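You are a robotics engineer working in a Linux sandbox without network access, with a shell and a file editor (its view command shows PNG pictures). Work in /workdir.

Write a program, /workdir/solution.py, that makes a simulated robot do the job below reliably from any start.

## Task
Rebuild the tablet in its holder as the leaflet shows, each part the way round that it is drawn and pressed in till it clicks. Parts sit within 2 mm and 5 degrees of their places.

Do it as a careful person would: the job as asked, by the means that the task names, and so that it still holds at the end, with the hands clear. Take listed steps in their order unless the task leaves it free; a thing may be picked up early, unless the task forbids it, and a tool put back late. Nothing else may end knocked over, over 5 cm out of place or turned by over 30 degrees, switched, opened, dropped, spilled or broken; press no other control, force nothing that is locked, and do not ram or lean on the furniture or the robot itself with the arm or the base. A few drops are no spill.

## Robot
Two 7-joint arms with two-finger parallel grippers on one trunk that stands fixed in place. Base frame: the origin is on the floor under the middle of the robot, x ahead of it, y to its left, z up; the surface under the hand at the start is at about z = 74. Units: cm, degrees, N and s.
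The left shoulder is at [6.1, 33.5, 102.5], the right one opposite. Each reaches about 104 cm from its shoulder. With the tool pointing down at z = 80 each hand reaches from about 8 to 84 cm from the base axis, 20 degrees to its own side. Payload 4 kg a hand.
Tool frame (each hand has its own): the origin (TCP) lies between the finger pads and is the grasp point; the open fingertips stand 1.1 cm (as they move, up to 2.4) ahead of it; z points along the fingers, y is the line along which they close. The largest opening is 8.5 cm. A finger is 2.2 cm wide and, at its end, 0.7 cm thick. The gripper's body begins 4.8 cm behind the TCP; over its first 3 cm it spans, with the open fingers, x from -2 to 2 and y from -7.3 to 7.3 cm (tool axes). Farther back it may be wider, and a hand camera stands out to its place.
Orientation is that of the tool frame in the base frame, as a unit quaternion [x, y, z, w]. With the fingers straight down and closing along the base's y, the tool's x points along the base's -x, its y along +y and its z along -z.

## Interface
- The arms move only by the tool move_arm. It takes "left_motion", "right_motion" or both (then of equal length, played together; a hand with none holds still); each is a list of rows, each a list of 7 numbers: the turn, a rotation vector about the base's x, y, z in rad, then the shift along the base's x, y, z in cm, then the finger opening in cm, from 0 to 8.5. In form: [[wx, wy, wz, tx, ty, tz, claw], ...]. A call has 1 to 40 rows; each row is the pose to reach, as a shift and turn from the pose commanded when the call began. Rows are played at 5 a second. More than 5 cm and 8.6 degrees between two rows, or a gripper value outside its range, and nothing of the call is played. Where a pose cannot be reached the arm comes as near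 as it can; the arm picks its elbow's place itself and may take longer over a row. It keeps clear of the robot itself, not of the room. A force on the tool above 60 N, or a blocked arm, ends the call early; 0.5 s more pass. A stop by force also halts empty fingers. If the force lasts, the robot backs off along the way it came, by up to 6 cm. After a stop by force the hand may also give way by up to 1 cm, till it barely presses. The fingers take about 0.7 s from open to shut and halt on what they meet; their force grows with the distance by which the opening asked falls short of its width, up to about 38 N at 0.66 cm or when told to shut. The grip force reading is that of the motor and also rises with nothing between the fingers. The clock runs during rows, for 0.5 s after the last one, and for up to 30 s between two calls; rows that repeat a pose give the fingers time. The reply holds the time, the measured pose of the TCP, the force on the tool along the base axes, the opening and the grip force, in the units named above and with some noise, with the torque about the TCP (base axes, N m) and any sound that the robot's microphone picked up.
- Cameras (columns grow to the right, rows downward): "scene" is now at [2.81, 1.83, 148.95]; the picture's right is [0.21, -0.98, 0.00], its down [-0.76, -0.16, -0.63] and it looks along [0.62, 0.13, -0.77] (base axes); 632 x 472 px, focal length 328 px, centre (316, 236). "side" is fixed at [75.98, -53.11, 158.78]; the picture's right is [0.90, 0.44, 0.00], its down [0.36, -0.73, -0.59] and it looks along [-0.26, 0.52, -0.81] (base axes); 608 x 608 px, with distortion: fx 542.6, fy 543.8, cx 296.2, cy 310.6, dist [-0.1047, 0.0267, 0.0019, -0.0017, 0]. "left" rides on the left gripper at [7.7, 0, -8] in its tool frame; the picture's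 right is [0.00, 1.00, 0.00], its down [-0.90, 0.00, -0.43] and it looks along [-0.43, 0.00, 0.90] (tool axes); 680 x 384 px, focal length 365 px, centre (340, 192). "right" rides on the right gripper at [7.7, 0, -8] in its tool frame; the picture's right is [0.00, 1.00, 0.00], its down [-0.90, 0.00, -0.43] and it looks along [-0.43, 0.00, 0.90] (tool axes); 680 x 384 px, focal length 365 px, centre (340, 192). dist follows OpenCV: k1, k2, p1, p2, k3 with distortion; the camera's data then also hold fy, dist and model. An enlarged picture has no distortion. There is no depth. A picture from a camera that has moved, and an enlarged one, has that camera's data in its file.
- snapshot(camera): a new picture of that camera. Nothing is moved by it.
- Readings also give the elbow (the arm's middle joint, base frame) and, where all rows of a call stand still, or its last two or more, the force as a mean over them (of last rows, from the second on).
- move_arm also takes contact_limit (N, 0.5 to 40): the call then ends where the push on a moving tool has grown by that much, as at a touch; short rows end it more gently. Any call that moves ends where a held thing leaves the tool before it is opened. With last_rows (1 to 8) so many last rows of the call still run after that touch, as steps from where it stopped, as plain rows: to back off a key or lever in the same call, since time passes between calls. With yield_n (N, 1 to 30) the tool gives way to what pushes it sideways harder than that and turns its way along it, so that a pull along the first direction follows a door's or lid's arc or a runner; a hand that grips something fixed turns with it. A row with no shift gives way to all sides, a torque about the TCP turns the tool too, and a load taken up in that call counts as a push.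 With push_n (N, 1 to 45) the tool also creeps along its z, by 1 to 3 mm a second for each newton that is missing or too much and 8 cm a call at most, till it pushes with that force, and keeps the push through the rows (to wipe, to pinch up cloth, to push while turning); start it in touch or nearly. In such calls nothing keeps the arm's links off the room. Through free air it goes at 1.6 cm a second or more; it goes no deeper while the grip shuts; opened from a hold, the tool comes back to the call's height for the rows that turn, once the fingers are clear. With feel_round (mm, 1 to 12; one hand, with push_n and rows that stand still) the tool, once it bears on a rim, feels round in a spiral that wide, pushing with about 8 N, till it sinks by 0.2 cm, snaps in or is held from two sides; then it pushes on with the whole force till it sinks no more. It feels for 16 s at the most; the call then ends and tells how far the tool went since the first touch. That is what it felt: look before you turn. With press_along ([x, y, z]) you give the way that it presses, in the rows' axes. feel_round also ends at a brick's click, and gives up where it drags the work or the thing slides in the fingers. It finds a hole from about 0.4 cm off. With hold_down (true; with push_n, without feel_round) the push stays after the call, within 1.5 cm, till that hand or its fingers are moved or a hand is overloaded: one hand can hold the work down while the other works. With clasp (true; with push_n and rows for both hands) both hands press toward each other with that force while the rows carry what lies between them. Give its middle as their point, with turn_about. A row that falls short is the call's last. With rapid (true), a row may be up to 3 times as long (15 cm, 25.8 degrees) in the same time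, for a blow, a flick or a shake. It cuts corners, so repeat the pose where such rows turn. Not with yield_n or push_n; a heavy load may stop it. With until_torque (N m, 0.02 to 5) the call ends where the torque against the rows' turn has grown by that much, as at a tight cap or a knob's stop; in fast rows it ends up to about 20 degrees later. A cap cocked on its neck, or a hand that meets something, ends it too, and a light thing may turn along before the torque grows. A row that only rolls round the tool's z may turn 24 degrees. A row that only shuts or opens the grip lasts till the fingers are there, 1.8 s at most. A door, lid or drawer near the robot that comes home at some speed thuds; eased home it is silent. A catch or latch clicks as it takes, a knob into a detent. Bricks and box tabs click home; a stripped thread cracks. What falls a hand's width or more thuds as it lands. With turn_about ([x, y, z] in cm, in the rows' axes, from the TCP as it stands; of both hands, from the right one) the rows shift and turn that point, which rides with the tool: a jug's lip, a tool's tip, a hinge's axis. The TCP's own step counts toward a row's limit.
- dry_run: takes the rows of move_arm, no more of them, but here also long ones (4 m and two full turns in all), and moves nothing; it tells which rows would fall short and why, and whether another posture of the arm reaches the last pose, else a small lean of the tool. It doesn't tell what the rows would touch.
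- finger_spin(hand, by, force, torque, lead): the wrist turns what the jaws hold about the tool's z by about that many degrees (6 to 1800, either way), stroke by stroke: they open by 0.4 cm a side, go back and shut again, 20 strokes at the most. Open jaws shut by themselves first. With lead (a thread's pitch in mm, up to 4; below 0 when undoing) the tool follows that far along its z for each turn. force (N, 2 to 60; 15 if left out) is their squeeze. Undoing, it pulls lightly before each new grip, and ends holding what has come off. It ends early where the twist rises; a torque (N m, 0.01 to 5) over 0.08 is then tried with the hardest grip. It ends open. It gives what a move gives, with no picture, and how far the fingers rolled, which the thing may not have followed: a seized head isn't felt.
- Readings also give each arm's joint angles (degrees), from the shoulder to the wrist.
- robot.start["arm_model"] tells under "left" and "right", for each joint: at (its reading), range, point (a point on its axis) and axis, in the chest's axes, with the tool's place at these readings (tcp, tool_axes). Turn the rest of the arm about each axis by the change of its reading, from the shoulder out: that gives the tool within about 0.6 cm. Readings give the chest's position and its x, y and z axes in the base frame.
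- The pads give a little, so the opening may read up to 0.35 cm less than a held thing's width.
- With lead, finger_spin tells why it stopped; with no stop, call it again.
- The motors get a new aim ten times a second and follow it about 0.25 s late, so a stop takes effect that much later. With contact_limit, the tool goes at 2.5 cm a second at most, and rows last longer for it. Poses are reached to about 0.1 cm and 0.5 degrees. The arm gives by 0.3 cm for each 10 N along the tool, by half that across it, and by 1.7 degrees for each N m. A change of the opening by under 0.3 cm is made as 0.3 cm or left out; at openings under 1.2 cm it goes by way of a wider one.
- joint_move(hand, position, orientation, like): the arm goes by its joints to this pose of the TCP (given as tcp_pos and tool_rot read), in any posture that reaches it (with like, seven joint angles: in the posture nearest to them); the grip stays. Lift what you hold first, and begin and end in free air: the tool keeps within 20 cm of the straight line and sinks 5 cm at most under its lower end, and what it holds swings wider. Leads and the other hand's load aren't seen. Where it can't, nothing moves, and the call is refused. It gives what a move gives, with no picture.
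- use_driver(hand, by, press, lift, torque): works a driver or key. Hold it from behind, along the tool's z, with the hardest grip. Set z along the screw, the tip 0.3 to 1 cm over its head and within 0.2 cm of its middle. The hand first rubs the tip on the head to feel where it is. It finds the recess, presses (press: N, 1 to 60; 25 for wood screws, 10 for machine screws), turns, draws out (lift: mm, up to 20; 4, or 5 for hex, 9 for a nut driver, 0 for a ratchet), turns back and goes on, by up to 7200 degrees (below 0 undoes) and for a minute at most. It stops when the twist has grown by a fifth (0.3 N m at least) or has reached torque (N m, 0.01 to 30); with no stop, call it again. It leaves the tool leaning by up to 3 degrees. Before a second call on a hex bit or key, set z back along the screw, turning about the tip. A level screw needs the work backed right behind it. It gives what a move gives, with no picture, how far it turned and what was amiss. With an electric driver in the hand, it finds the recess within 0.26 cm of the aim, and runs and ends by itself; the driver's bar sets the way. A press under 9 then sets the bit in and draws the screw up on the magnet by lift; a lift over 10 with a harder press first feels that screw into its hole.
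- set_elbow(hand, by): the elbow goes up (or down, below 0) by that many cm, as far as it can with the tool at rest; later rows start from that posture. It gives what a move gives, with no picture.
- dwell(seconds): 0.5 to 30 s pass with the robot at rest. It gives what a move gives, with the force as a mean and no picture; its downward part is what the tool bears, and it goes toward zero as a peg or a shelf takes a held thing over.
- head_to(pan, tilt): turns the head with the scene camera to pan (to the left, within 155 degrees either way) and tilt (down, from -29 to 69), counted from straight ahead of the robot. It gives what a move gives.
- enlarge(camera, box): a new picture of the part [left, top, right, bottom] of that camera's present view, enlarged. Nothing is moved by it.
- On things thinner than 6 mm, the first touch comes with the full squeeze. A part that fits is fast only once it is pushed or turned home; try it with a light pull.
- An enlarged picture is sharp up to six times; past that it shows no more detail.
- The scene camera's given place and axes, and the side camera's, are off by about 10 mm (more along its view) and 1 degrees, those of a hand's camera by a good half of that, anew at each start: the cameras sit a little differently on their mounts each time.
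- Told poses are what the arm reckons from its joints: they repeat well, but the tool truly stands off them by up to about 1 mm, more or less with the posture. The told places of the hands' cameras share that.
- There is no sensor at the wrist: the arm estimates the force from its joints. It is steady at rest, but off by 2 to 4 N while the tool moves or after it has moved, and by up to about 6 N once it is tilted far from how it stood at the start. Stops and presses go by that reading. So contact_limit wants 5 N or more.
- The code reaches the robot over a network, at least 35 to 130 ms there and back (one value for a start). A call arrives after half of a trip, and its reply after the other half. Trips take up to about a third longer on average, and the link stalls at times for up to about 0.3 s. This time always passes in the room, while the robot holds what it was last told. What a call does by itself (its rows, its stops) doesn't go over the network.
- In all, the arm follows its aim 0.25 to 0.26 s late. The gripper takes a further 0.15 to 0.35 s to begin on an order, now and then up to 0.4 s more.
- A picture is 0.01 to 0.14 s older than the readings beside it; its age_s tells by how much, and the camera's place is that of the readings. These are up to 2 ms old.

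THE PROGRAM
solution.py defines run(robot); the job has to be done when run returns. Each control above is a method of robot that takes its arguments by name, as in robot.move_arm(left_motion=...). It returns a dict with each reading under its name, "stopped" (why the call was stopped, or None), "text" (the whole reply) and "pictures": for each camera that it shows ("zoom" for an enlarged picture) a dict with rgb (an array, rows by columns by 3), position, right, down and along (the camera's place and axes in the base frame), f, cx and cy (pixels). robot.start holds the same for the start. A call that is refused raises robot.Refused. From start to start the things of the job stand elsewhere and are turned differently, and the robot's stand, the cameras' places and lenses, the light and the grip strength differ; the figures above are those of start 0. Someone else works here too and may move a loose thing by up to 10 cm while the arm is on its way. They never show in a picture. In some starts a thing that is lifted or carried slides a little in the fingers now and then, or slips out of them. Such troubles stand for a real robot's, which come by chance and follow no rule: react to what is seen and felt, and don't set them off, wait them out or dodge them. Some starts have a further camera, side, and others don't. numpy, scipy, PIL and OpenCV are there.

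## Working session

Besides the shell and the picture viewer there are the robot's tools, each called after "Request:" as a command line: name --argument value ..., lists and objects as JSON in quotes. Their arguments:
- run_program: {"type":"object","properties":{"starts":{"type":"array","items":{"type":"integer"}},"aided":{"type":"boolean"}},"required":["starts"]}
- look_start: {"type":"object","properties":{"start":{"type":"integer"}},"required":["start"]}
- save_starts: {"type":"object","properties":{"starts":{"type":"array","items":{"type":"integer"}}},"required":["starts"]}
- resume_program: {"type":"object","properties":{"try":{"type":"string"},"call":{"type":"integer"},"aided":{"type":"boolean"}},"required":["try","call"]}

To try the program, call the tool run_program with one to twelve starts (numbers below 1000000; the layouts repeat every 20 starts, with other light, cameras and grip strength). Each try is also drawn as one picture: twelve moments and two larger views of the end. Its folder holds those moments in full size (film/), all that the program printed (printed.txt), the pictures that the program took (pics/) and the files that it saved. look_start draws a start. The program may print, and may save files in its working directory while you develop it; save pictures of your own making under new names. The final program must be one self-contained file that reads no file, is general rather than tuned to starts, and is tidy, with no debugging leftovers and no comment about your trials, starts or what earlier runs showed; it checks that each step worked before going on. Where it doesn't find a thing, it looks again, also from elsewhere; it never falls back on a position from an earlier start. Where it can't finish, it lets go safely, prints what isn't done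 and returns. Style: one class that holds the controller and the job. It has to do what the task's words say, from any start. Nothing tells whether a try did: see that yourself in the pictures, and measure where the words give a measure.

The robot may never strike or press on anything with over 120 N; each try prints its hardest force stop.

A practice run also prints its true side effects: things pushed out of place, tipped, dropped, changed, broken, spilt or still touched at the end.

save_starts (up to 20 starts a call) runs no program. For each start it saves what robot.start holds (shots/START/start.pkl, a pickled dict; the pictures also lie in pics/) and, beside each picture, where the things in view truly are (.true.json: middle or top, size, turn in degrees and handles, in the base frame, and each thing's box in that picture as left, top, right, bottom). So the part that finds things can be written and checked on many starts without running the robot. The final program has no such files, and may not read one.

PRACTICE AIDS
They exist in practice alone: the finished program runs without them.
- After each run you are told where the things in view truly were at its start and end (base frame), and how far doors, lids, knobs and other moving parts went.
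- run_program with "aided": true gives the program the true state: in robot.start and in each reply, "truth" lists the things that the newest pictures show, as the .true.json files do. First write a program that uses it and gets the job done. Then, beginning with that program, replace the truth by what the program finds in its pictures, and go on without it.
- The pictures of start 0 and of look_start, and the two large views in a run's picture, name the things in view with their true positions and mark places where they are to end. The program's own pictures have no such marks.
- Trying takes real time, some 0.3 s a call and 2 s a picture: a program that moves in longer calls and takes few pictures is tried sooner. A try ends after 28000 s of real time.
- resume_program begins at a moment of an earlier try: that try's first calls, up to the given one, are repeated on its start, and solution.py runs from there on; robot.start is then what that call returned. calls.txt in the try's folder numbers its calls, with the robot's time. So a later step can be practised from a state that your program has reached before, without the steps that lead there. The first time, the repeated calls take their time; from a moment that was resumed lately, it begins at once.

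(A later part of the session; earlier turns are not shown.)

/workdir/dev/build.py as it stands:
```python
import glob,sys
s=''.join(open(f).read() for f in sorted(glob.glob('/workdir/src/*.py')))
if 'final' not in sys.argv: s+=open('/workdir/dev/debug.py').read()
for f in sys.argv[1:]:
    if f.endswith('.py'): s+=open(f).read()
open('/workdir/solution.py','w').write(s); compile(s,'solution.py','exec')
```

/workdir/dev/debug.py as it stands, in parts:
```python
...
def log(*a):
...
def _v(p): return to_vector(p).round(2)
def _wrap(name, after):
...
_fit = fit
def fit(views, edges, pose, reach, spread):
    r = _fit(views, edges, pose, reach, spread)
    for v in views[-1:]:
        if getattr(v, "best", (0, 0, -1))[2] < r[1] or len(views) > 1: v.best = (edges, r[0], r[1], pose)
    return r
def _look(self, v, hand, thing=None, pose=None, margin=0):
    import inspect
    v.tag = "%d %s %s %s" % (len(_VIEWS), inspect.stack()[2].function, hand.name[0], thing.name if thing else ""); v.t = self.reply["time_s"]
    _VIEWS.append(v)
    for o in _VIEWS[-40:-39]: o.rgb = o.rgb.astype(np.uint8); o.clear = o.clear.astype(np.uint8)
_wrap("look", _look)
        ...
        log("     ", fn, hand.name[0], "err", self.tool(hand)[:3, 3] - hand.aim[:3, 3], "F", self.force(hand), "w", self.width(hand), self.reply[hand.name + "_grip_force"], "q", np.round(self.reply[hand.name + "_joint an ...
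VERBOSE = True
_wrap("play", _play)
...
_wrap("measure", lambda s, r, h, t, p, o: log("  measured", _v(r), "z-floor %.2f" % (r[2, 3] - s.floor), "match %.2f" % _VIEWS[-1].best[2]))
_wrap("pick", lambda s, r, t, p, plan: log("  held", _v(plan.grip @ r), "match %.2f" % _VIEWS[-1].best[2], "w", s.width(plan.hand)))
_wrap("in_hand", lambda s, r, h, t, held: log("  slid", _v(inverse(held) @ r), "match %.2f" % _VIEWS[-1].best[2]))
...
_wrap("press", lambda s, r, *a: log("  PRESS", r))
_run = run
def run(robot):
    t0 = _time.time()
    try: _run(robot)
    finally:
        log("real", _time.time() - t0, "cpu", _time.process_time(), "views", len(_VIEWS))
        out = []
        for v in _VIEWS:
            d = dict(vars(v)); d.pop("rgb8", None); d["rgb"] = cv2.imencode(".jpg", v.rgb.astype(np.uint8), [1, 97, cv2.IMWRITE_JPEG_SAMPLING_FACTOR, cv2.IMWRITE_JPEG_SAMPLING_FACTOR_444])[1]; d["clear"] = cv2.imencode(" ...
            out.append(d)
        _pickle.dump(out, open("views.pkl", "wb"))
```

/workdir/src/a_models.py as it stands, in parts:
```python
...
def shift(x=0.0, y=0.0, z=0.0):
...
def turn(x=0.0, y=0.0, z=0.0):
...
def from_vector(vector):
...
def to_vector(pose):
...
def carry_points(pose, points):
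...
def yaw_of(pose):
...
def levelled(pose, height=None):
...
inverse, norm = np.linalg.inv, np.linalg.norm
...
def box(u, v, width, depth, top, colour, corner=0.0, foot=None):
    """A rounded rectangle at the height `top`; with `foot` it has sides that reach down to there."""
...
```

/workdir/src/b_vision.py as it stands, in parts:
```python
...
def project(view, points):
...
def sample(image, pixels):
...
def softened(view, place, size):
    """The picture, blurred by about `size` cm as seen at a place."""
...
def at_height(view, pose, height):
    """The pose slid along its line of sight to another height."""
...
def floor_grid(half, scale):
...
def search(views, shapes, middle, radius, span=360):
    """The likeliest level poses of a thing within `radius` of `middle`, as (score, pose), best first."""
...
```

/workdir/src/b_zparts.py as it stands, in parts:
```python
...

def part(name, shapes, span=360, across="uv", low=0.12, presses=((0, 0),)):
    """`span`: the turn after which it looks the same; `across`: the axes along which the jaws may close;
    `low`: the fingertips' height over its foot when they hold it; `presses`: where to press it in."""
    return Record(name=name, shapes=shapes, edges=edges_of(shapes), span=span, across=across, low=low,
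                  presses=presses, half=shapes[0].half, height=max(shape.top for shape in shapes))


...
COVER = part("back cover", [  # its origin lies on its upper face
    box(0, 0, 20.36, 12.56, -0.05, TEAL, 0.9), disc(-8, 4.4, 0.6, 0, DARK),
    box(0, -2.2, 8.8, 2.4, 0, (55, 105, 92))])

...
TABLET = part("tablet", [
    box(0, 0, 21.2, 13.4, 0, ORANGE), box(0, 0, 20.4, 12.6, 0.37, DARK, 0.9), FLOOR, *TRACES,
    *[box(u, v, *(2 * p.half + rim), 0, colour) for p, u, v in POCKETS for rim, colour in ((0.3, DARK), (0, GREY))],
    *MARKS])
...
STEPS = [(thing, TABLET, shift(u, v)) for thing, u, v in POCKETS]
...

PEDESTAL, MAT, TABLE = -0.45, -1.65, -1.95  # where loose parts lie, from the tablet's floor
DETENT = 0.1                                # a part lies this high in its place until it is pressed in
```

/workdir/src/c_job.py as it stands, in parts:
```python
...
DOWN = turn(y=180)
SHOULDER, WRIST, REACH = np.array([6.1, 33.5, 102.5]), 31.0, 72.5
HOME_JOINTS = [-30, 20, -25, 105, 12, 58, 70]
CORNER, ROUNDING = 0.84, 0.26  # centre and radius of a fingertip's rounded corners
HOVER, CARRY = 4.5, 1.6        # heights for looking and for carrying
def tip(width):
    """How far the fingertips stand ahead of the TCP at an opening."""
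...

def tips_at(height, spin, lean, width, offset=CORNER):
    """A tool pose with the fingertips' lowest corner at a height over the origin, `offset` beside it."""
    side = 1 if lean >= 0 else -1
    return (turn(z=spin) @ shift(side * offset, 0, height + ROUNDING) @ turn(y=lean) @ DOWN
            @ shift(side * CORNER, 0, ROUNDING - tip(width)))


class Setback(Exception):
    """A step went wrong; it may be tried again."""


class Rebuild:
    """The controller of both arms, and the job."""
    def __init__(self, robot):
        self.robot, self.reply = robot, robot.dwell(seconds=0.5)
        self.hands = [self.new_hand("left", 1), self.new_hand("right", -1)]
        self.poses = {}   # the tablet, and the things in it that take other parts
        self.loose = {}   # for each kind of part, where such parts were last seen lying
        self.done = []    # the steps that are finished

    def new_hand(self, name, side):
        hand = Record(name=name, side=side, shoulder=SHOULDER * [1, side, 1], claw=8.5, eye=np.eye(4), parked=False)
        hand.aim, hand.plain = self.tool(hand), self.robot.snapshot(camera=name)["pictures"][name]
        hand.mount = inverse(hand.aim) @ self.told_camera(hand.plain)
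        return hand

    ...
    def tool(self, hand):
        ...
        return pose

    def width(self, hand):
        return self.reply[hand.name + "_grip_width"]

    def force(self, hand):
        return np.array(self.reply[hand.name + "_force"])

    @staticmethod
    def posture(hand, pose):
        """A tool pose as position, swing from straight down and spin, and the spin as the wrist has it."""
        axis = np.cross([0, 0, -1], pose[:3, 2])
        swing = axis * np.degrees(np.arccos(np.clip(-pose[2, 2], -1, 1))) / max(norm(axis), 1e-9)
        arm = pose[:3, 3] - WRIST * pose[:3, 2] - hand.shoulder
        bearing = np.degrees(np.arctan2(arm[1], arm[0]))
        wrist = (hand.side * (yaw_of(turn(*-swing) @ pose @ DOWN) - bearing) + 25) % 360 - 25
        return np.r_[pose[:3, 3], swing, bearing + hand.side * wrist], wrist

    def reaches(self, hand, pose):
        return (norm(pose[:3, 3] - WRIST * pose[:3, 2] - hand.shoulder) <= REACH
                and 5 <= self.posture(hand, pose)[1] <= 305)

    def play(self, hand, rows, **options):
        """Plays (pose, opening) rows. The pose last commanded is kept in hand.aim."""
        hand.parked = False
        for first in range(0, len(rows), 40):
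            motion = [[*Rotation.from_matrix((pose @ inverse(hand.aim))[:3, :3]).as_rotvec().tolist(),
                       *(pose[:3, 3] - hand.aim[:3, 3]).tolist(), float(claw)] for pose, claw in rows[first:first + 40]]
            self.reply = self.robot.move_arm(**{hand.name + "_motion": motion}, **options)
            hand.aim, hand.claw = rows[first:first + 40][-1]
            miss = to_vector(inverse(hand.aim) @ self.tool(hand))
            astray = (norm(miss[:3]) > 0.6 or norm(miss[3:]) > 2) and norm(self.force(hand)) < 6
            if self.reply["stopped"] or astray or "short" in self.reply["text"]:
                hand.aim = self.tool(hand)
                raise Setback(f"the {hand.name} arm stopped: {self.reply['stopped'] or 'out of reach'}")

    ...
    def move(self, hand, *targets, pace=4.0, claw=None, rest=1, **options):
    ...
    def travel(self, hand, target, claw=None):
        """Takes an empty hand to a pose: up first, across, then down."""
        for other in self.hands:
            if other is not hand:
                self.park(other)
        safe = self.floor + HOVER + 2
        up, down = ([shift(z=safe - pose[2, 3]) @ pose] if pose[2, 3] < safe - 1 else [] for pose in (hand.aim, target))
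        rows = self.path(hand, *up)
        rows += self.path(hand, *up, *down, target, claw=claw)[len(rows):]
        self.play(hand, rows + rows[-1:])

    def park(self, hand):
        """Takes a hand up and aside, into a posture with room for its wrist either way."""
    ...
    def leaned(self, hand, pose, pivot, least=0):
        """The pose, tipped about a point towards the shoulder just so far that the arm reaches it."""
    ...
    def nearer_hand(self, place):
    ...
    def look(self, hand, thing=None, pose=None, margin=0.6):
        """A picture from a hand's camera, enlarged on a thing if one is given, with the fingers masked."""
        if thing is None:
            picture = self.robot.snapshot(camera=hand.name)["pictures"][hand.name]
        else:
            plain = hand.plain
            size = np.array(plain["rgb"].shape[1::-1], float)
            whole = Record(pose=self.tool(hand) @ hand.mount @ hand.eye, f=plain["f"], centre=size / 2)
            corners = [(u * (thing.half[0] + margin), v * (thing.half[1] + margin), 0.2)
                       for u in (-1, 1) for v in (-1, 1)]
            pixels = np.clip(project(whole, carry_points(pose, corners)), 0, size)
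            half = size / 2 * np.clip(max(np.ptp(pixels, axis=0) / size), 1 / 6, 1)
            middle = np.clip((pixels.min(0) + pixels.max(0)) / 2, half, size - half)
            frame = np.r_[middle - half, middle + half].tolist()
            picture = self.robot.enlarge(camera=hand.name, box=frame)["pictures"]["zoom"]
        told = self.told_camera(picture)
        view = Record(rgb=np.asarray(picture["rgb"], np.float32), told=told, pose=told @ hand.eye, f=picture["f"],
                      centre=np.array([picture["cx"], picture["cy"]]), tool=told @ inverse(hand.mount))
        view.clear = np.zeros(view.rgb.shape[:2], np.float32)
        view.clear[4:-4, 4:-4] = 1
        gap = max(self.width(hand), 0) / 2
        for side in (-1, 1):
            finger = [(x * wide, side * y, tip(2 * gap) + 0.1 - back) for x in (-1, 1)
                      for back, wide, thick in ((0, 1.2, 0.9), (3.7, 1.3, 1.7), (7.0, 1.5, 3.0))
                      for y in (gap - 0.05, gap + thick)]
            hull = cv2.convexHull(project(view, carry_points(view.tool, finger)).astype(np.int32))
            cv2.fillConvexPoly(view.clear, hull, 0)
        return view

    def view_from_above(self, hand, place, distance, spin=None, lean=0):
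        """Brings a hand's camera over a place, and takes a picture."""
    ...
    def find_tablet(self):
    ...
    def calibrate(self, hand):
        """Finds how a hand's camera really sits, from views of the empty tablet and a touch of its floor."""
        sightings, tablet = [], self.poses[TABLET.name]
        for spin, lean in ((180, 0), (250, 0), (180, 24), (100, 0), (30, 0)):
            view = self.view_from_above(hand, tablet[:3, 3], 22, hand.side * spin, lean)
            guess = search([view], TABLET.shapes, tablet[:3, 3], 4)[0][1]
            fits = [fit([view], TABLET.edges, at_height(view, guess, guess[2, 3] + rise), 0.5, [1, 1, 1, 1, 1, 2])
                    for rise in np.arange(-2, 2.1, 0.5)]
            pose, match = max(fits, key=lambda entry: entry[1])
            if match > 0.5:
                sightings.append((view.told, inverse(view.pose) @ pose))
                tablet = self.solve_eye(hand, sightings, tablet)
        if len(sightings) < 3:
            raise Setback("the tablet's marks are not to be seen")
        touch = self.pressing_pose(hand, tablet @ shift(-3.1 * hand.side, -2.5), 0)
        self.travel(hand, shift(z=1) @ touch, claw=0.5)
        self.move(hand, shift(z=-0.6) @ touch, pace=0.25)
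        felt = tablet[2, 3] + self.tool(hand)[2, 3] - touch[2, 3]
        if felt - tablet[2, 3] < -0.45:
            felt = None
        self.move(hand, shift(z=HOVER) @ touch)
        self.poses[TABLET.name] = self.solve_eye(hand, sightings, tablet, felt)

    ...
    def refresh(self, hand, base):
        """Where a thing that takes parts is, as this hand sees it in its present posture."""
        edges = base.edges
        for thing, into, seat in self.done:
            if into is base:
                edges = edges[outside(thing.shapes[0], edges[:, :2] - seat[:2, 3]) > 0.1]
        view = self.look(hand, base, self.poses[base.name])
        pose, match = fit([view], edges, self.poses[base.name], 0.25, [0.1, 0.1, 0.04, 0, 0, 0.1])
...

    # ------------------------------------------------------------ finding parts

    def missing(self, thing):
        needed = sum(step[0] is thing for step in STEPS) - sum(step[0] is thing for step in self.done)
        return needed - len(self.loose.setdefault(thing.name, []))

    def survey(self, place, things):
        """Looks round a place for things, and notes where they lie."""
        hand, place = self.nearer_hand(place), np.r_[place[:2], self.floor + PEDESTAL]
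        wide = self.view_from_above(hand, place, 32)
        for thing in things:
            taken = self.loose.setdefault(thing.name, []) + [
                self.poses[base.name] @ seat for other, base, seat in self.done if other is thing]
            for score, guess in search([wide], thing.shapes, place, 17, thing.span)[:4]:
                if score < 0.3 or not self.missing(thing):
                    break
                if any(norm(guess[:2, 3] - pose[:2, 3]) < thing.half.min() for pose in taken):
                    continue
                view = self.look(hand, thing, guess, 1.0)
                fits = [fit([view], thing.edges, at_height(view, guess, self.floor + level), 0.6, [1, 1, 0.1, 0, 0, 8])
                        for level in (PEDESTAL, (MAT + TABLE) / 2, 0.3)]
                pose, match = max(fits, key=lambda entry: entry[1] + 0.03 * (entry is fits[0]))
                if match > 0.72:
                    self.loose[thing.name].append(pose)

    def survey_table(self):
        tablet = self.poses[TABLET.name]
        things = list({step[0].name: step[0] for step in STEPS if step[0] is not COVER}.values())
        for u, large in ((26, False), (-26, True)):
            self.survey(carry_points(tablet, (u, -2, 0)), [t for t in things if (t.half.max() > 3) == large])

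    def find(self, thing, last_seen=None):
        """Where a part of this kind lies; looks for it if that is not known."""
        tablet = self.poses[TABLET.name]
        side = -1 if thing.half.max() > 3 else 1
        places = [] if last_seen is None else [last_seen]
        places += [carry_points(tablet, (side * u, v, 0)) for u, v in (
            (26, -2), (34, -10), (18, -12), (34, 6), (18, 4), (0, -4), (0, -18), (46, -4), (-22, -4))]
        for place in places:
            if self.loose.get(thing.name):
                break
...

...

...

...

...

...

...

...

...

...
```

```bash
cd /workdir
python3 - <<'E'
s=open('src/c_job.py').read()
head=s[:s.index("    # ------------------------------------------------------------ finding parts")]
head=head.replace('''SHOULDER, WRIST, REACH = np.array([6.1, 33.5, 102.5]), 31.0, 72.5
''','''SIDEWAYS = turn(x=-90) @ turn(z=180)  # the fingers point along v and close upright
SHOULDER, WRIST = np.array([6.1, 33.5, 102.5]), 31.0
EASY_REACH, FULL_REACH = 72.0, 73.35   # from the shoulder to the wrist
''')
head=head.replace('''        self.done = []    # the steps that are finished
''','''        self.done = []    # the steps that are finished
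        self.clicks = 0   # parts heard to click in, less those heard to pop out
        self.last_seen = None  # where the part in hand was lost sight of
''')
head=head.replace("claw=8.5, eye=np.eye(4), parked=False)","claw=8.5, eye=np.eye(4),\n                      parked=False, held=None)")
head=head.replace('''    def reaches(self, hand, pose):
        return (norm(pose[:3, 3] - WRIST * pose[:3, 2] - hand.shoulder) <= REACH
                and 5 <= self.posture(hand, pose)[1] <= 305)
''','''    @staticmethod
    def stretch(hand, pose):
        return norm(pose[:3, 3] - WRIST * pose[:3, 2] - hand.shoulder)

    def reaches(self, hand, pose, reach=EASY_REACH):
        return self.stretch(hand, pose) <= reach and 5 <= self.posture(hand, pose)[1] <= 305

    def listen(self, reply):
        for line in reply["text"].splitlines():
            if line.startswith("heard"):
                self.clicks += line.count("snap") - line.count("pop")
        return reply
''')
head=head.replace('self.reply = self.robot.move_arm(**{hand.name + "_motion": motion}, **options)','self.reply = self.listen(self.robot.move_arm(**{hand.name + "_motion": motion}, **options))')
head=head.replace("            if other is not hand:\n","            if other is not hand and other.held is None:\n")
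head=head.replace('picture = self.robot.snapshot(camera=hand.name)["pictures"][hand.name]','picture = self.listen(self.robot.snapshot(camera=hand.name))["pictures"][hand.name]')
head=head.replace('picture = self.robot.enlarge(camera=hand.name, box=frame)["pictures"]["zoom"]','picture = self.listen(self.robot.enlarge(camera=hand.name, box=frame))["pictures"]["zoom"]')
head=head.replace("tool=told @ inverse(hand.mount))","tool=self.tool(hand))")
head=head.replace("touch = self.pressing_pose(hand, tablet @ shift(-3.1 * hand.side, -2.5), 0)","touch = self.pressing_pose(hand, tablet @ shift(-3.1 * hand.side, -2.5))")
tail='''    # ------------------------------------------------------------ finding parts

    def missing(self, thing):
        needed = sum(step[0] is thing for step in STEPS[len(self.done):])
        return needed - len(self.loose.setdefault(thing.name, []))

    def as_drawn(self, thing, pose):
        """Of the poses in which a part looks the same, the first from the way it is drawn."""
        turned, slack = yaw_of(pose) - yaw_of(self.poses[TABLET.name]), min(thing.span, 90) / 2
        return pose @ turn(z=(turned + slack) % thing.span - slack - turned)

    def survey(self, place, things):
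        """Looks round a place for things, and notes where they lie."""
        level = self.floor + (STAND if things == [COVER] else PEDESTAL)
        hand, place = self.nearer_hand(place), np.r_[place[:2], level]
        wide = self.view_from_above(hand, place, 36 if things[0].half.max() > 3 else 32)
        fitted = [self.poses[base.name] @ seat for _, base, seat in self.done]
        for thing in things:
            for score, guess in search([wide], thing.shapes, place, 18, thing.span)[:4]:
                if score < (0.15 if thing is COVER else 0.3) or not self.missing(thing):
                    break
                if any(norm(guess[:2, 3] - pose[:2, 3]) < 0.5 for pose in fitted + self.loose[thing.name]):
                    continue
                view = self.look(hand, thing, guess, 1.0)
                fits = [fit([view], thing.edges, at_height(view, guess, height), 0.8, [1, 1, 0.1, 0, 0, 8])
                        for height in (level, self.floor + MAT - thing.foot, self.floor + 0.3 - thing.foot)]
                pose, match = max(fits, key=lambda entry: entry[1] + 0.03 * (entry is fits[0]))
                if match > thing.likeness:
                    self.loose[thing.name].append(self.as_drawn(thing, pose))

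    def survey_table(self):
        tablet = self.poses[TABLET.name]
        things = list({step[0].name: step[0] for step in STEPS if step[0] is not COVER}.values())
        for place, large in (((27, -1, 0), False), ((-27, 2, 0), True)):
            self.survey(carry_points(tablet, place), [t for t in things if (t.half.max() > 3) == large])

    def find(self, thing):
        """Where a part of this kind lies; looks for it if that is not known."""
        if self.last_seen is not None:
            self.survey(self.last_seen, [thing])
        side = -1 if thing.half.max() > 3 else 1
        places = [(28, 20), (34, 10), (28, 30)] if thing is COVER else []
        places += [(side * u, v) for u, v in ((27, -1), (34, 7), (34, -10), (18, -12), (18, 4), (0, -4), (0, -18),
                                              (46, -4), (-22, -4))]
        for u, v in places:
            if self.loose.get(thing.name):
                break
            self.survey(carry_points(self.poses[TABLET.name], (u, v, 0)), [thing])
        if not self.loose.get(thing.name):
            raise Setback("it is not to be seen")
        self.last_seen = self.loose[thing.name][-1][:3, 3]
        return self.loose[thing.name].pop()

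    def measure(self, hand, thing, pose, over):
        """A lying part's exact pose, from two pictures; the hand ends `over` it."""
        inward = np.r_[hand.shoulder[:2] - pose[:2, 3], 0]
        views, rays = [], []
        for stand in (shift(*7 * inward / norm(inward)) @ over, over):
            self.travel(hand, stand)
            views.append(self.look(hand, thing, pose, 1.0))
            pose, match = fit(views[-1:], thing.edges, pose, 0.9, [1, 1, 0, 0, 0, 5])
            if match < 0.55:
                raise Setback("it does not lie where it was seen")
            rays.append((pose[:3, 3] - views[-1].pose[:3, 3], views[-1].pose[:3, 3]))
        (first, start), (second, end) = rays
        far = np.linalg.lstsq(np.c_[second, -first], start - end, rcond=None)[0][0]
        pose[:3, 3] = end + far * second
        pose, match = fit(views, thing.edges, pose, 0.15, [0.3, 0.3, 0.3, 0, 0, 2])
        if match < 0.6:
            raise Setback("it does not lie flat where it was seen")
        for level in self.floor + np.array([PEDESTAL, MAT, TABLE]):
            if abs(pose[2, 3] - level) < 0.15:
                pose = at_height(views[-1], pose, (pose[2, 3] + level) / 2)
        return pose

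    def free_spot(self, hand):
        """A bare spot of the table before the tablet that both hands reach."""
        spots = [self.poses[TABLET.name] @ shift(u, v, TABLE) for u in (-4, 0, 4) for v in (-12, -16)]
        view, costs = self.view_from_above(hand, spots[2][:3, 3], 28), []
        for spot in spots:
            colours = sample(softened(view, spot[:3, 3], 0.2), project(view, carry_points(spot, floor_grid((3, 3), 3))))
            far = max(self.stretch(each, shift(z=HOVER + 2.5) @ spot @ DOWN) for each in self.hands)
            costs.append(abs(colours - np.median(colours, axis=(0, 1))).max() + 10 * max(0, far - 70))
        return spots[np.argmin(costs)]

    # ------------------------------------------------------------ handling parts

    def plan(self, thing, pose, goal, steepest):
        """The hand and grip that take a part from its pose to the goal with the least lean, or None."""
        plans = []
        low = thing.low if abs(pose[2, 3] - self.floor - PEDESTAL) < 0.7 else max(thing.low, 0.03)
        for hand, axis, flip, lean, roll in itertools.product(
                self.hands, thing.across, (0, 180), range(-steepest, steepest + 1, 2), (0, -3, 3, -6, 6)):
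            width = 2 * thing.half["uv".index(axis)]
            offset = min(CORNER, 0.09 / np.tan(np.radians(max(abs(lean), 1))))
            grip = turn(z=flip + 90 * (axis == "u")) @ shift(z=low - width / 2 * np.sin(np.radians(abs(roll))))
            grip = grip @ turn(x=roll) @ tips_at(lean, width, offset)
            ends = [shift(z=HOVER) @ end @ grip for end in (pose, goal)]
            stretch = max(self.stretch(hand, end) for end in ends)
            if stretch <= FULL_REACH and all(self.reaches(hand, end, FULL_REACH) for end in ends):
                wrists = [self.posture(hand, end)[1] for end in ends]
                cost = (max(lean, -2 * lean) + 8 * abs(roll) + 2 * hand.parked + 8 * max(0, stretch - EASY_REACH)
                        + 0.02 * abs(wrists[0] - wrists[1]) + 0.03 * max(0, 30 - min(wrists), max(wrists) - 270))
                plans.append(Record(cost=cost, hand=hand, grip=grip, width=width))
        return min(plans, key=lambda plan: plan.cost, default=None)

    def pick(self, thing, pose, plan):
        """Grips a lying part and lifts it."""
        hand, over = plan.hand, shift(z=HOVER) @ pose @ plan.grip
        self.travel(hand, over, claw=plan.width + 0.8)
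        pose = self.measure(hand, thing, pose, over)
        grasp = pose @ plan.grip
        self.move(hand, shift(z=1.5) @ grasp, rest=0)
        self.move(hand, grasp, pace=0.4)
        self.move(hand, grasp, claw=plan.width - 0.3, rest=3)
        view = self.look(hand, thing, pose)
        pose, match = fit([view], thing.edges, pose, 0.3, [0.2, 0.2, 0, 0, 0, 3])
        if match < 0.5 or abs(self.width(hand) - plan.width) > 0.25:
            raise Setback("the grip missed it")
        hand.held = inverse(view.tool) @ pose
        self.move(hand, shift(z=max(1, self.floor + CARRY - pose[2, 3])) @ grasp, pace=0.7, rest=0)

    def look_at_held(self, hand, thing):
        """Checks that a part is still held, and notes how."""
        view = self.look(hand, thing, self.tool(hand) @ hand.held)
        pose, match = fit([view], thing.edges, view.tool @ hand.held, 0.4, [0.2, 0.2, 0, 0, 0, 2])
        if match < 0.5:
            raise Setback("it slipped in the fingers")
        hand.held = inverse(view.tool) @ pose

    def set_down(self, hand, thing, goal, base=None):
        """Carries a held part over the goal, lowers it and lets go. With a base the goal is a place in that."""
        place = goal if base is None else self.poses[base.name] @ goal
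        height = max(self.floor, place[2, 3]) + CARRY
        self.move(hand, *[levelled(end, height) @ inverse(hand.held) for end in (hand.aim @ hand.held, place)],
                  pace=3.0, rest=2)
        self.look_at_held(hand, thing)
        if base is not None:
            place = self.refresh(hand, base) @ goal
        target = place @ inverse(hand.held)
        self.move(hand, shift(z=0.5) @ target, pace=0.5)
        self.move(hand, shift(z=-0.05) @ target, pace=0.15)
        self.release(hand)
        return place

    def release(self, hand):
        if hand.held is not None:
            self.last_seen, hand.held = (hand.aim @ hand.held)[:3, 3], None
        self.move(hand, hand.aim, claw=min(8.5, self.width(hand) + 0.4), rest=3)
        self.move(hand, shift(z=0.8) @ hand.aim, pace=0.3, rest=0)
        self.move(hand, shift(z=HOVER - 0.8) @ hand.aim)

    def bring(self, thing, base, seat):
        """Lays a part in its place, by way of the table if no one hand reaches both ends. Gives hand and place."""
        pose, goal = self.find(thing), shift(z=DETENT) @ seat
        plan = self.plan(thing, pose, self.poses[base.name] @ goal, 16)
        if plan is None or plan.cost > 20:
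            spot = self.free_spot(self.nearer_hand(pose[:3, 3]))
            legs = [self.plan(thing, *ends, 30) for ends in ((pose, spot), (spot, self.poses[base.name] @ goal))]
            if None not in legs and (plan is None or legs[0].cost + legs[1].cost + 10 < plan.cost):
                self.pick(thing, pose, legs[0])
                pose, plan = self.set_down(legs[0].hand, thing, spot), legs[1]
        if plan is None:
            raise Setback("it is out of reach")
        self.pick(thing, pose, plan)
        return plan.hand, self.set_down(plan.hand, thing, goal, base)

    # ------------------------------------------------------------ pressing

    def pressing_pose(self, hand, spot, claw=0.5, spins=(0, 90, 180, 270)):
        """The pose in which a hand's fingertips touch a spot."""
        wrist = self.posture(hand, hand.aim)[1]
        poses = [(max(lean, -2 * lean) + 0.02 * abs(self.posture(hand, pose)[1] - wrist), pose)
                 for lean in range(-12, 41, 2) for spin in spins
                 for pose in [spot @ turn(z=spin) @ tips_at(lean, claw, CORNER if lean == 0 else 0)]
                 if self.reaches(hand, shift(z=HOVER) @ pose)]
        if not poses:
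            raise Setback("a place is out of reach")
        return min(poses, key=lambda entry: entry[0])[1]

    @staticmethod
    def dive(hand, depth):
        """The shift that presses straight down: the arm's give would else push outward."""
        inward = hand.shoulder[:2] - hand.aim[:2, 3]
        return shift(*0.2 * depth * inward / norm(inward), -depth)

    def press(self, hand, spot):
        """Presses on a spot with shut fingertips, harder and harder and giving way to the sides, till a click."""
        touch = self.pressing_pose(hand, spot)
        self.travel(hand, shift(z=HOVER) @ touch, claw=0.5)
        self.move(hand, shift(z=0.4) @ touch, pace=2, rest=2)
        rest, clicks, aim, load = self.force(hand), self.clicks, touch, np.zeros(3)
        while self.clicks == clicks and load[2] < 46 and aim[2, 3] > touch[2, 3] - 4:
            give = load[:2] - np.clip(load[:2], -2, 2)
            aim = shift(*give / 40) @ self.dive(hand, 0.4) @ aim
            stir = [shift(x, y) @ aim for x, y in 0.2 * np.array([(1, 0), (0, 1), (-1, 0), (0, -1)]) if load[2] > 24]
            self.move(hand, aim, *stir, aim, pace=0.3, rest=0)
            load = self.force(hand) - rest
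        self.move(hand, touch, shift(z=0.5) @ touch, pace=0.5, rest=0)
        self.move(hand, shift(z=HOVER) @ touch)

    def check(self, hand, thing, place, slack):
        """A part's pose, if it lies in a place within `slack` cm at its middle and at its ends."""
        pose, match = fit([self.look(hand, thing, place)], thing.edges, place, 0.5, [0.3, 0.3, 0, 0, 0, 4])
        error = to_vector(inverse(place) @ pose)
        if match < 0.5 or norm(error[:2]) > slack or abs(error[5]) > min(4, np.degrees(slack / norm(thing.half))):
            raise Setback("it does not lie right in its place")
        return pose

    def press_home(self, hand, thing, place):
        """Presses a part in; if one has popped out meanwhile, also those near it."""
        wanted = len(self.done) + 1
        for spot in (thing.presses * 2)[:3]:
            if self.clicks < wanted:
                self.press(hand, place @ shift(*spot, thing.height))
        if self.clicks < wanted:
            raise Setback("it does not click in")

    # ------------------------------------------------------------ the back cover

    @staticmethod
    def hinged(cover, tilt):
        """A pose of the cover with its near edge raised about its far edge."""
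        return cover @ shift(*FAR_EDGE) @ turn(x=-tilt) @ shift(*-FAR_EDGE)

    @staticmethod
    def under_edge(grip, pitch, width, back=0.0):
        """A grip on the cover's near edge, opened about its lower pad, drawn back and pitched about that edge."""
        return (shift(*NEAR_EDGE) @ turn(x=-pitch) @ shift(*-NEAR_EDGE) @ grip
                @ shift(0, (width - THICKNESS) / 2, tip(THICKNESS) - tip(width) - back))

    def pinch_cover(self, hand, cover):
        """Slides a finger under the cover's near edge, shuts the grip and raises that edge."""
        grip = shift(*NEAR_EDGE) @ SIDEWAYS @ shift(0, THICKNESS / 2, 1.9 - tip(THICKNESS))
        ready = shift(z=-0.15) @ cover @ self.under_edge(grip, 34, 3.0)
        before = cover @ shift(y=-3.2) @ inverse(cover) @ ready
        self.travel(hand, before, claw=3.0)
        self.move(hand, ready, pace=0.8)
        self.play(hand, [(cover @ self.under_edge(grip, 34, width), width) for width in (2.8, 2.5, 2.2, 2.0, 2.0)])
        rows = []
        for share in np.linspace(0, 1, 13)[1:]:
            pitch = 34 * (1 - share)
            width = (THICKNESS + 1.9 * np.sin(np.radians(pitch))) / np.cos(np.radians(pitch))
            rows.append((self.hinged(cover, 16 * share) @ self.under_edge(grip, pitch, width), max(0.35, width - 0.5)))
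        self.play(hand, rows)
        self.move(hand, hand.aim, claw=0, rest=4)
        if abs(self.width(hand) - THICKNESS) > 0.25:
            raise Setback("the grip missed it")
        hand.held = inverse(grip)

    def carry_cover(self, hand, cover, seat):
        """Draws the cover back from the leaflet's side and takes it over the tablet."""
        height = cover[2, 3] + 1.5
        back = levelled(shift(y=cover[1, 3] - seat[1, 3]) @ seat @ shift(y=-1), height)
        stations = [levelled(cover, height), shift(*back[:2, 3] - cover[:2, 3] + [3, 0]) @ levelled(cover, height), back]
        stations += [shift(y=share * (seat[1, 3] - back[1, 3])) @ back for share in (0.25, 0.5, 0.75, 1)]
        tools = [next(tool for tilt in range(16, 80, 4) for tool in [self.hinged(station, tilt) @ inverse(hand.held)]
                      if self.stretch(hand, tool) > 34 or tilt > 70) for station in stations]
        self.move(hand, *tools, pace=2.0, rest=0)
        self.move(hand, shift(z=0.8) @ self.hinged(seat, 13) @ inverse(hand.held), pace=1.0, rest=2)

    def lay_cover(self, hand, seat):
        """Sets the held cover's far edge on the tablet and lets its near edge slide off the finger."""
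        other, expected = self.hands[0], self.tool(hand) @ hand.held
        self.view_from_above(other, expected[:3, 3], 30)
        view = self.look(other, COVER, expected, 2.0)
        pose, match = max((fit([view], COVER.edges, expected @ shift(y=slid), 1.0, [1, 1, 0.3, 3, 3, 3])
                           for slid in (0, 1.2)), key=lambda entry: entry[1])
        if match > 0.4:
            hand.held = inverse(self.tool(hand)) @ pose
        grip = inverse(hand.held)
        depth = carry_points(grip, (0, 0, tip(THICKNESS)))[1] - NEAR_EDGE[1]
        self.move(hand, shift(z=0.05) @ self.hinged(seat, 13) @ grip, pace=0.2)
        hand.held, self.last_seen = None, seat[:3, 3]
        rows = [(self.hinged(seat, 13) @ self.under_edge(grip, 0, width), width) for width in (1.3, 1.9, 2.5, 3, 3)]
        for share in np.linspace(0, 1, 9)[1:]:
            rows.append((self.hinged(seat, 13 - 3.5 * share) @ self.under_edge(grip, 32 * share, 3), 3))
        for share in np.linspace(0, 1, 13)[1:]:
            rows.append((self.hinged(seat, 9.5 - 6 * share) @ self.under_edge(grip, 32 + 8 * share, 3, share * depth), 3))
        self.play(hand, rows)
        self.move(hand, seat @ shift(y=-1.5, z=0.2) @ inverse(seat) @ hand.aim, pace=0.3, rest=0)
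        self.move(hand, shift(-2, 0, 8) @ hand.aim)

    def square_cover(self, seat):
        """Draws the lying cover into its place with two fingertips. Gives the hand."""
        hand, pose = self.nearer_hand(seat[:3, 3]), seat
        for _ in range(7):
            self.travel(hand, shift(z=HOVER + 2) @ self.pressing_pose(hand, pose @ shift(y=0.6), 8.5, (90, 270)), claw=8.5)
            pose, match = fit([self.look(hand, COVER, pose, 2.0)], COVER.edges, pose, 1.6, [1, 1, 0.15, 0.7, 0.4, 3])
            if match < 0.4:
                raise Setback("it does not lie on the tablet")
            error = to_vector(inverse(seat) @ pose)
            if norm(error[:2]) < 0.1 and abs(error[5]) < 0.5:
                return hand
            touch = self.pressing_pose(hand, levelled(pose) @ shift(y=0.6), 8.5, (90, 270))
            drawn = levelled(seat, pose[2, 3]) @ inverse(levelled(pose)) @ touch
            self.move(hand, shift(z=0.5) @ touch, pace=2)
            self.move(hand, self.dive(hand, 0.35) @ touch, pace=0.2)
            self.move(hand, self.dive(hand, 0.35) @ drawn, pace=0.12, rest=2)
            self.move(hand, shift(z=0.5) @ drawn, pace=0.3, rest=0)
            pose = seat
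        return hand

    def bring_cover(self, seat):
        cover = self.find(COVER)
        if norm(cover[:2, 3] - seat[:2, 3]) > 4:
            hand = self.hands[1]
            over = self.leaned(hand, cover @ shift(0, -3, 14) @ turn(z=270) @ DOWN, cover[:3, 3])
            cover = self.measure(hand, COVER, cover, over)
            self.pinch_cover(hand, cover)
            self.carry_cover(hand, cover, seat)
            self.lay_cover(hand, seat)
        return self.square_cover(seat)

    # ------------------------------------------------------------ the job

    def fit_part(self, thing, base, seat):
        place = self.poses[base.name] @ seat
        if thing is COVER:
            hand = self.bring_cover(place)
            self.press_home(hand, thing, place)
            self.poses[thing.name] = self.check(hand, thing, place, 0.3)
        else:
            hand, place = self.bring(thing, base, seat)
            self.check(hand, thing, place, 0.25)
            self.press_home(hand, thing, place)
            self.poses[thing.name] = self.check(hand, thing, shift(z=-DETENT) @ place, 0.2)

    def recover(self):
        """Lets go of what is held and lifts the hands."""
        for hand in self.hands:
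            if not hand.parked:
                self.release(hand)

    def prepare(self):
        for hand in self.hands:
            self.park(hand)
        self.find_tablet()
        for hand in self.hands:
            self.calibrate(hand)
        self.survey_table()

    def do_step(self, step):
        self.last_seen = None
        for _ in range(4):
            try:
                return self.fit_part(*step)
            except Setback as trouble:
                print(f"{step[0].name}: {trouble}")
                self.recover()
        self.clicks = len(self.done) + 1

    def run(self):
        self.prepare()
        for step in STEPS:
            self.do_step(step)
            self.done.append(step)
        for hand in self.hands:
            self.park(hand)


def run(robot):
    Rebuild(robot).run()
'''
old=head[head.index("def tips_at("):head.index("class Setback")]
new='''def tips_at(lean, width, offset):
    """A leaning tool pose with the fingertips' lowest corner at the origin's height, `offset` beside it."""
    side = 1 if lean >= 0 else -1
    return (shift(side * offset, 0, ROUNDING) @ turn(y=lean) @ DOWN
            @ shift(side * CORNER, 0, ROUNDING - tip(width)))


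'''
head=head.replace(old,new)
open('src/c_job.py','w').write(head+tail)

p=open('src/b_zparts.py').read()
p=p.replace("presses=((0, 0),)):","presses=((0, 0),), foot=0.0, likeness=0.72):")
p=p.replace("presses=presses, half=","presses=presses, foot=foot, likeness=likeness,\n                  half=")
p=p.replace("box(0, -2.2, 8.8, 2.4, 0, (55, 105, 92))])","box(0, -2.2, 8.8, 2.4, 0, (55, 105, 92))], presses=((0, 0.6), (-5, 1), (5, 1)), foot=-0.65, likeness=0.55)\nTHICKNESS, NEAR_EDGE, FAR_EDGE = 0.65, np.array([0, -6.1, -0.65]), np.array([0, 6.28, -0.5])")
p=p.replace("PEDESTAL, MAT, TABLE = -0.45, -1.65, -1.95  #","STAND, PEDESTAL, MAT, TABLE = 1.3, -0.45, -1.65, -1.95  #")
open('src/b_zparts.py','w').write(p)

d=open('dev/debug.py').read()
a=d.index('_wrap("pick"'); b=d.index('_run = run')
d=d[:a]+'''_wrap("pick", lambda s, r, t, p, plan: log("  held", _v(plan.grip @ plan.hand.held), "match %.2f" % _VIEWS[-1].best[2], "w", s.width(plan.hand)))
_lah = Rebuild.look_at_held
def _lah2(s, h, t):
    old = h.held
    try: _lah(s, h, t)
    finally: log("  slid", _v(inverse(old) @ h.held), "match %.2f" % getattr(_VIEWS[-1], "best", (0, 0, -1))[2], "w", s.width(h))
Rebuild.look_at_held = _lah2
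_wrap("refresh", lambda s, r, h, b: log("  refresh", _v(inverse(s.poses[b.name]) @ r), "match %.2f" % _VIEWS[-1].best[2]))
_wrap("check", lambda s, r, h, t, p, sl: log("  CHECK", _v(inverse(p) @ r), "match %.2f" % _VIEWS[-1].best[2]))
_wrap("press", lambda s, r, *a: log("  PRESS clicks", s.clicks, "of", len(s.done) + 1))
_wrap("free_spot", lambda s, r, *a: log("  RELAY", _v(inverse(s.poses["tablet"]) @ r)))
_wrap("fit_part", lambda s, r, *a: None)
for _n in ("pinch_cover", "carry_cover", "lay_cover", "square_cover"): _wrap(_n, lambda s, r, *a, _n=_n: log("  done", _n, [(h.name, _v(h.held)) for h in s.hands if h.held is not None]))
_ds = Rebuild.do_step
def _state(s): return dict(poses=s.poses, loose=s.loose, done=len(s.done), clicks=s.clicks, hands=[dict(eye=h.eye, aim=h.aim, claw=h.claw, parked=h.parked) for h in s.hands])
def _ds2(s, step):
    log("STEP", len(s.done), step[0].name, "call", _CALLS[0]); _pickle.dump(_state(s), open("state%02d.pkl" % len(s.done), "wb"))
    return _ds(s, step)
Rebuild.do_step = _ds2
def restore(s, path):
    st = _pickle.load(open(path, "rb")); s.poses, s.loose, s.clicks = st["poses"], st["loose"], st["clicks"]; s.done = STEPS[:st["done"]]
    for h, d in zip(s.hands, st["hands"]): vars(h).update(d)
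_CALLS = [0]
class _Counted:
    def __init__(self, r): self._r = r; self.start = r.start; self.Refused = r.Refused
    def __getattr__(self, n):
        f = getattr(self._r, n)
        def g(**k):
            _CALLS[0] += 1; r = f(**k)
            if "truth" in r and r.get("pictures"): _TRUTH[:] = r["truth"]["things"] if isinstance(r["truth"], dict) else r["truth"]
            return r
        return g
_TRUTH = []
def main(robot): Rebuild(robot).run()
'''+d[b:].replace("_run = run\n","").replace("try: _run(robot)","try: main(_Counted(robot))")
d=d.replace("    _VIEWS.append(v)\n","""    _VIEWS.append(v); v.truth = list(_TRUTH)
    if thing is not None and thing.name == "back cover": log("   truth", [(t["centre"], t["yaw"], t["tilt"]) for t in _TRUTH if t["name"] == "back cover"])
    if VERBOSE > 1: log("      mount", _v(inverse(v.tool) @ v.told))
""")
d=d.replace("    r = _fit(views, edges, pose, reach, spread)\n","    r = _fit(views, edges, pose, reach, spread)\n    if edges is COVER.edges: log('   coverfit', _v(r[0]), '%.2f' % r[1])\n")
d=d.replace("VERBOSE = True","VERBOSE = 2")
open('dev/debug.py','w').write(d)
E
cat > dev/p_cover.py <<'E'

def main(robot):
    j = Rebuild(robot)
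    for hand in j.hands: j.park(hand)
    j.find_tablet()
    for hand in j.hands: j.calibrate(hand)
    j.done = STEPS[:14]; j.clicks = 14
    for step in STEPS[14:]:
        j.do_step(step); j.done.append(step)
    for hand in j.hands: j.park(hand)
E
python3 dev/build.py dev/p_cover.py; sed -n '/^def _play/,/^VERBOSE/p' dev/debug.py
```

```text
def _play(self, r, hand, rows, **k):
    t = self.reply["text"]; extra = [l for l in t.split("\n") if not l.startswith(("left", "right", "time", "chest", "head"))]
    if extra: log("   text:", [e[:200] for e in extra])
    if VERBOSE:
        import inspect
        fn = [s.function for s in inspect.stack()[2:5] if s.function not in ("f", "move", "travel")][:1]
        log("     ", fn, hand.name[0], "err", self.tool(hand)[:3, 3] - hand.aim[:3, 3], "F", self.force(hand), "w", self.width(hand), self.reply[hand.name + "_grip_force"], "q", np.round(self.reply[hand.name + "_joint angles"]).astype(int))
VERBOSE = 2
```

Request:
run_program --starts '[4]' --aided true

```text
start 4: the program crashed; ended at 86 s after 37 calls; force stops 0; side effects: none; picture: runs/020_start4/film.png
truly, at the start (base frame, cm): main board middle [67.8, 30.0, 75.7], turned -75.0 degrees; large camera middle [50.1, -20.5, 75.8], turned -62.0 degrees; small camera middle [51.1, -33.0, 75.8], turned -62.0 degrees; card reader middle [58.8, -34.9, 75.7], turned 34.0 degrees; vibration motor middle [43.4, -31.1, 75.7], turned -57.0 degrees; headphone socket middle [45.3, -23.4, 75.8], turned -56.0 degrees; charging board middle [46.3, -35.8, 75.7], turned -57.0 degrees; antenna module middle [53.0, -25.3, 75.7], turned 31.0 degrees; loudspeaker middle [40.5, -26.3, 75.8], turned -58.0 degrees; loudspeaker middle [49.2, -40.6,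 75.8], turned -56.0 degrees; tablet battery middle [58.2, 32.3, 75.7], turned -74.0 degrees; tablet battery middle [60.7, 23.1, 75.7], turned -73.0 degrees; wide shield middle [55.9, -30.1, 75.7], turned 32.0 degrees; small shield middle [54.0, -37.8, 75.7], turned -62.0 degrees; back cover middle [77.6, -30.0, 77.0], turned -116.0 degrees; camera window middle [48.2, -28.2, 75.7], turned -61.0 degrees
truly, at the end (base frame, cm): main board middle [67.8, 30.0, 75.7], turned -75.0 degrees; large camera middle [50.1, -20.5, 75.8], turned -62.0 degrees; small camera middle [51.1, -33.0, 75.8], turned -62.0 degrees; card reader middle [58.8, -34.9, 75.7], turned 34.0 degrees; vibration motor middle [43.4, -31.1, 75.7], turned -57.0 degrees; headphone socket middle [45.3, -23.4, 75.8], turned -56.0 degrees; charging board middle [46.3, -35.8, 75.7], turned -57.0 degrees; antenna module middle [53.0, -25.3, 75.7], turned 31.0 degrees; loudspeaker middle [40.5, -26.3, 75.8], turned -58.0 degrees; loudspeaker middle [49.2, -40.6, 75.8], turned -56.0 degrees; tablet battery middle [58.2, 32.3, 75.7], turned -74.0 degrees; tablet battery middle [60.7, 23.1, 75.7], turned -73.0 degrees; wide shield middle [55.9, -30.1, 75.7], turned 32.0 degrees; small shield middle [54.0, -37.8, 75.7], turned -62.0 degrees; back cover middle [77.6, -30.0, 77.0], turned -116.0 degrees; camera window middle [48.2, -28.2, 75.7], turned -61.0 degrees
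Traceback (most recent call last):
  File "solution.py", line 1068, in run
    try: main(_Counted(robot))
         ~~~~^^^^^^^^^^^^^^^^^
  File "solution.py", line 1084, in main
    j.do_step(step); j.done.append(step)
    ~~~~~~~~~^^^^^^
  File "solution.py", line 1049, in _ds2
    return _ds(s, step)
  File "solution.py", line 958, in do_step
    return self.fit_part(*step)
           ~~~~~~~~~~~~~^^^^^^^
  File "solution.py", line 987, in f
    try: r = orig(self, *a, **k)
             ~~~~^^^^^^^^^^^^^^^
  File "solution.py", line 931, in fit_part
    hand = self.bring_cover(place)
  File "solution.py", line 916, in bring_cover
    cover = self.find(COVER)
  File "solution.py", line 659, in find
    self.survey(carry_points(self.poses[TABLET.name], (u, v, 0)), [thing])
    ~~~~~~~~~~~^^^^^^^^^^^^^^^^^^^^^^^^^^^^^^^^^^^^^^^^^^^^^^^^^^^^^^^^^^^
  File "solution.py", line 987, in f
    try: r = orig(self, *a, **k)
             ~~~~^^^^^^^^^^^^^^^
  File "solution.py", line 628, in survey
    fitted = [self.poses[base.name] @ seat for _, base, seat in self.done]
              ~~~~~~~~~~^^^^^^^^^^^
KeyError: 'main board'
```

```bash
cd /workdir && cat > dev/resume.sh <<'E'
#!/bin/bash
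# usage: resume.sh RUNNO STEP [LASTSTEP]  -> builds solution.py that restores the state and prints the call number
d=$(ls -d /workdir/runs/$(printf %03d $1)_*)
cat > /tmp/p_resume.py <<EOF

def main(robot):
    j = Rebuild(robot); restore(j, "$d/state$(printf %02d $2).pkl")
    j.poses.setdefault("main board", j.poses["tablet"] @ STEPS[0][2])
    for step in STEPS[$2:${3:-17}]:
        j.do_step(step); j.done.append(step)
    for hand in j.hands: j.park(hand)
EOF
python3 /workdir/dev/build.py /tmp/p_resume.py; grep "STEP $2 " $d/log.txt; basename $d
E
chmod +x dev/resume.sh; dev/resume.sh 20 14; grep -E "mount|eye" runs/020_start4/log.txt; tail -3 runs/020_start4/calls.txt
```

```text
  80.5 STEP 14 back cover call 35
020_start4
  22.4       mount [  7.61  -0.1   -7.98 -20.01 -19.97  88.49]
  25.5       mount [  7.63  -0.1   -7.96 -20.   -20.    88.4 ]
  29.4       mount [  7.73  -0.1   -7.95 -20.07 -20.04  88.36]
  33.6       mount [  7.62  -0.09  -8.   -20.03 -19.92  88.42]
  38.2       mount [  7.6    0.07  -7.96 -19.96 -20.04  88.4 ]
  42.1       mount [  7.71   0.13  -7.98 -19.88 -20.01  88.47]
  48.9 eye left [-0.29 -0.23 -1.08  0.09  0.44 -0.75] tablet [ 59.86  -2.97  75.97  -0.    -0.   -90.07]
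  57.2       mount [  7.61  -0.01  -7.94 -19.98 -20.06  88.43]
  61.3       mount [  7.65   0.07  -7.98 -19.92 -20.08  88.48]
  65.4       mount [  7.62  -0.05  -7.98 -19.98 -19.91  88.45]
  70.1       mount [  7.72  -0.07  -7.96 -19.97 -19.97  88.45]
  74.0       mount [  7.79  -0.03  -7.98 -20.01 -20.05  88.45]
  80.5 eye right [ 0.36 -0.47  0.26  0.05 -0.37 -0.03] tablet [ 59.92  -3.01  75.98  -0.    -0.   -90.13]
  86.3       mount [  7.64  -0.05  -7.96 -20.   -19.95  88.41]
35 80.5 s move_arm
36 86.3 s move_arm
37 86.3 s snapshot
```

```bash
cd /workdir && cat > dev/t6.py <<'E'
exec(open('/workdir/dev/views.py').read().split("if __name__")[0])
for run in sys.argv[1:]:
  V=load(run)
  for h in 'lr':
    vs=[v for v in V[1:12] if v.tag.split()[1:3]==['view_from_above',h] and hasattr(v,'best') and len(v.best[0])==len(TABLET.edges)]
    for mode in (0,1,-1):
        S=[]
        for v in vs:
            told=v.told.copy(); alt=carry_points(v.tool,(7.7,0,-7.97)); told[:3,3]+=mode*(alt-told[:3,3])
            S.append((told,inverse(v.pose)@v.best[1]))
        def mis(x):
            eye,pose=from_vector(x[:6]),shift(*x[6:9])@turn(z=x[9])
            return np.r_[np.ravel([to_vector(inverse(pose)@t@eye@s)/[0.04,0.04,0.05,0.2,0.2,0.07] for t,s in S]),x[:6],(x[8]-75.96)/.01]
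        r=least_squares(mis,np.r_[np.zeros(6),vs[0].best[1][:3,3],-90],loss='soft_l1')
        print(run,h,mode,'cost %.2f'%r.cost,r.x.round(2))
    print([ (v.told[:3,3]-carry_points(v.tool,(7.7,0,-7.97))).round(2).tolist() for v in vs])
E
python3 dev/t6.py 20
```

```text
20 l 0 cost 8.42 [ -0.29  -0.23  -1.08   0.09   0.44  -0.75  59.86  -2.97  75.96 -90.07]
20 l 1 cost 8.82 [ -0.29  -0.23  -1.07   0.09   0.43  -0.72  59.94  -3.06  75.96 -90.1 ]
20 l -1 cost 8.78 [ -0.29  -0.23  -1.09   0.09   0.46  -0.79  59.78  -2.87  75.96 -90.03]
[[-0.07, 0.1, -0.01], [-0.09, 0.07, -0.02], [-0.08, 0.09, -0.03], [-0.08, 0.08, -0.01], [-0.07, 0.11, 0.01]]
20 r 0 cost 5.20 [  0.37  -0.48   0.28   0.05  -0.37  -0.03  59.92  -3.    75.96 -90.13]
20 r 1 cost 5.71 [  0.36  -0.48   0.29   0.06  -0.37  -0.04  60.    -3.03  75.96 -90.12]
20 r -1 cost 5.86 [  0.37  -0.47   0.27   0.05  -0.38  -0.02  59.84  -2.98  75.96 -90.14]
[[-0.09, 0.01, -0.03], [-0.08, 0.03, 0.01], [-0.08, 0.05, -0.01], [-0.06, 0.03, -0.01], [-0.09, 0.01, 0.02]]
```

Request:
resume_program --try "020_start4" --call 35 --aided true

```text
start 4: the program ran to its end; ended at 258 s after 111 calls; force stops 0; side effects: none; picture: runs/021_start4/film.png
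truly, at the start (base frame, cm): main board middle [67.8, 30.0, 75.7], turned -75.0 degrees; large camera middle [50.1, -20.5, 75.8], turned -62.0 degrees; small camera middle [51.1, -33.0, 75.8], turned -62.0 degrees; card reader middle [58.8, -34.9, 75.7], turned 34.0 degrees; vibration motor middle [43.4, -31.1, 75.7], turned -57.0 degrees; headphone socket middle [45.3, -23.4, 75.8], turned -56.0 degrees; charging board middle [46.3, -35.8, 75.7], turned -57.0 degrees; antenna module middle [53.0, -25.3, 75.7], turned 31.0 degrees; loudspeaker middle [40.5, -26.3, 75.8], turned -58.0 degrees; loudspeaker middle [49.2, -40.6, 75.8], turned -56.0 degrees; tablet battery middle [58.2, 32.3, 75.7], turned -74.0 degrees; tablet battery middle [60.7, 23.1, 75.7], turned -73.0 degrees; wide shield middle [55.9, -30.1, 75.7], turned 32.0 degrees; small shield middle [54.0, -37.8, 75.7], turned -62.0 degrees; back cover middle [77.6, -30.0, 77.0], turned -116.0 degrees; camera window middle [48.2, -28.2, 75.7], turned -61.0 degrees
truly, at the end (base frame, cm): main board middle [67.8, 30.0, 75.7], turned -75.0 degrees; large camera middle [50.1, -20.5, 75.8], turned -62.0 degrees; small camera middle [51.1, -33.0, 75.8], turned -62.0 degrees; card reader middle [58.8, -34.9, 75.7], turned 34.0 degrees; vibration motor middle [43.4, -31.1, 75.7], turned -57.0 degrees; headphone socket middle [45.3, -23.4, 75.8], turned -56.0 degrees; charging board middle [46.3, -35.8, 75.7], turned -57.0 degrees; antenna module middle [53.0, -25.3, 75.7], turned 31.0 degrees; loudspeaker middle [40.5, -26.3, 75.8], turned -58.0 degrees; loudspeaker middle [49.2, -40.6, 75.8], turned -56.0 degrees; tablet battery middle [58.2, 32.3, 75.7], turned -74.0 degrees; tablet battery middle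 [60.7, 23.1, 75.7], turned -73.0 degrees; wide shield middle [55.9, -30.1, 75.7], turned 32.0 degrees; small shield middle [54.0, -37.8, 75.7], turned -62.0 degrees; back cover middle [60.0, -3.0, 76.6], turned -90.0 degrees; camera window middle [64.4, 5.0, 77.0], turned -90.0 degrees
```

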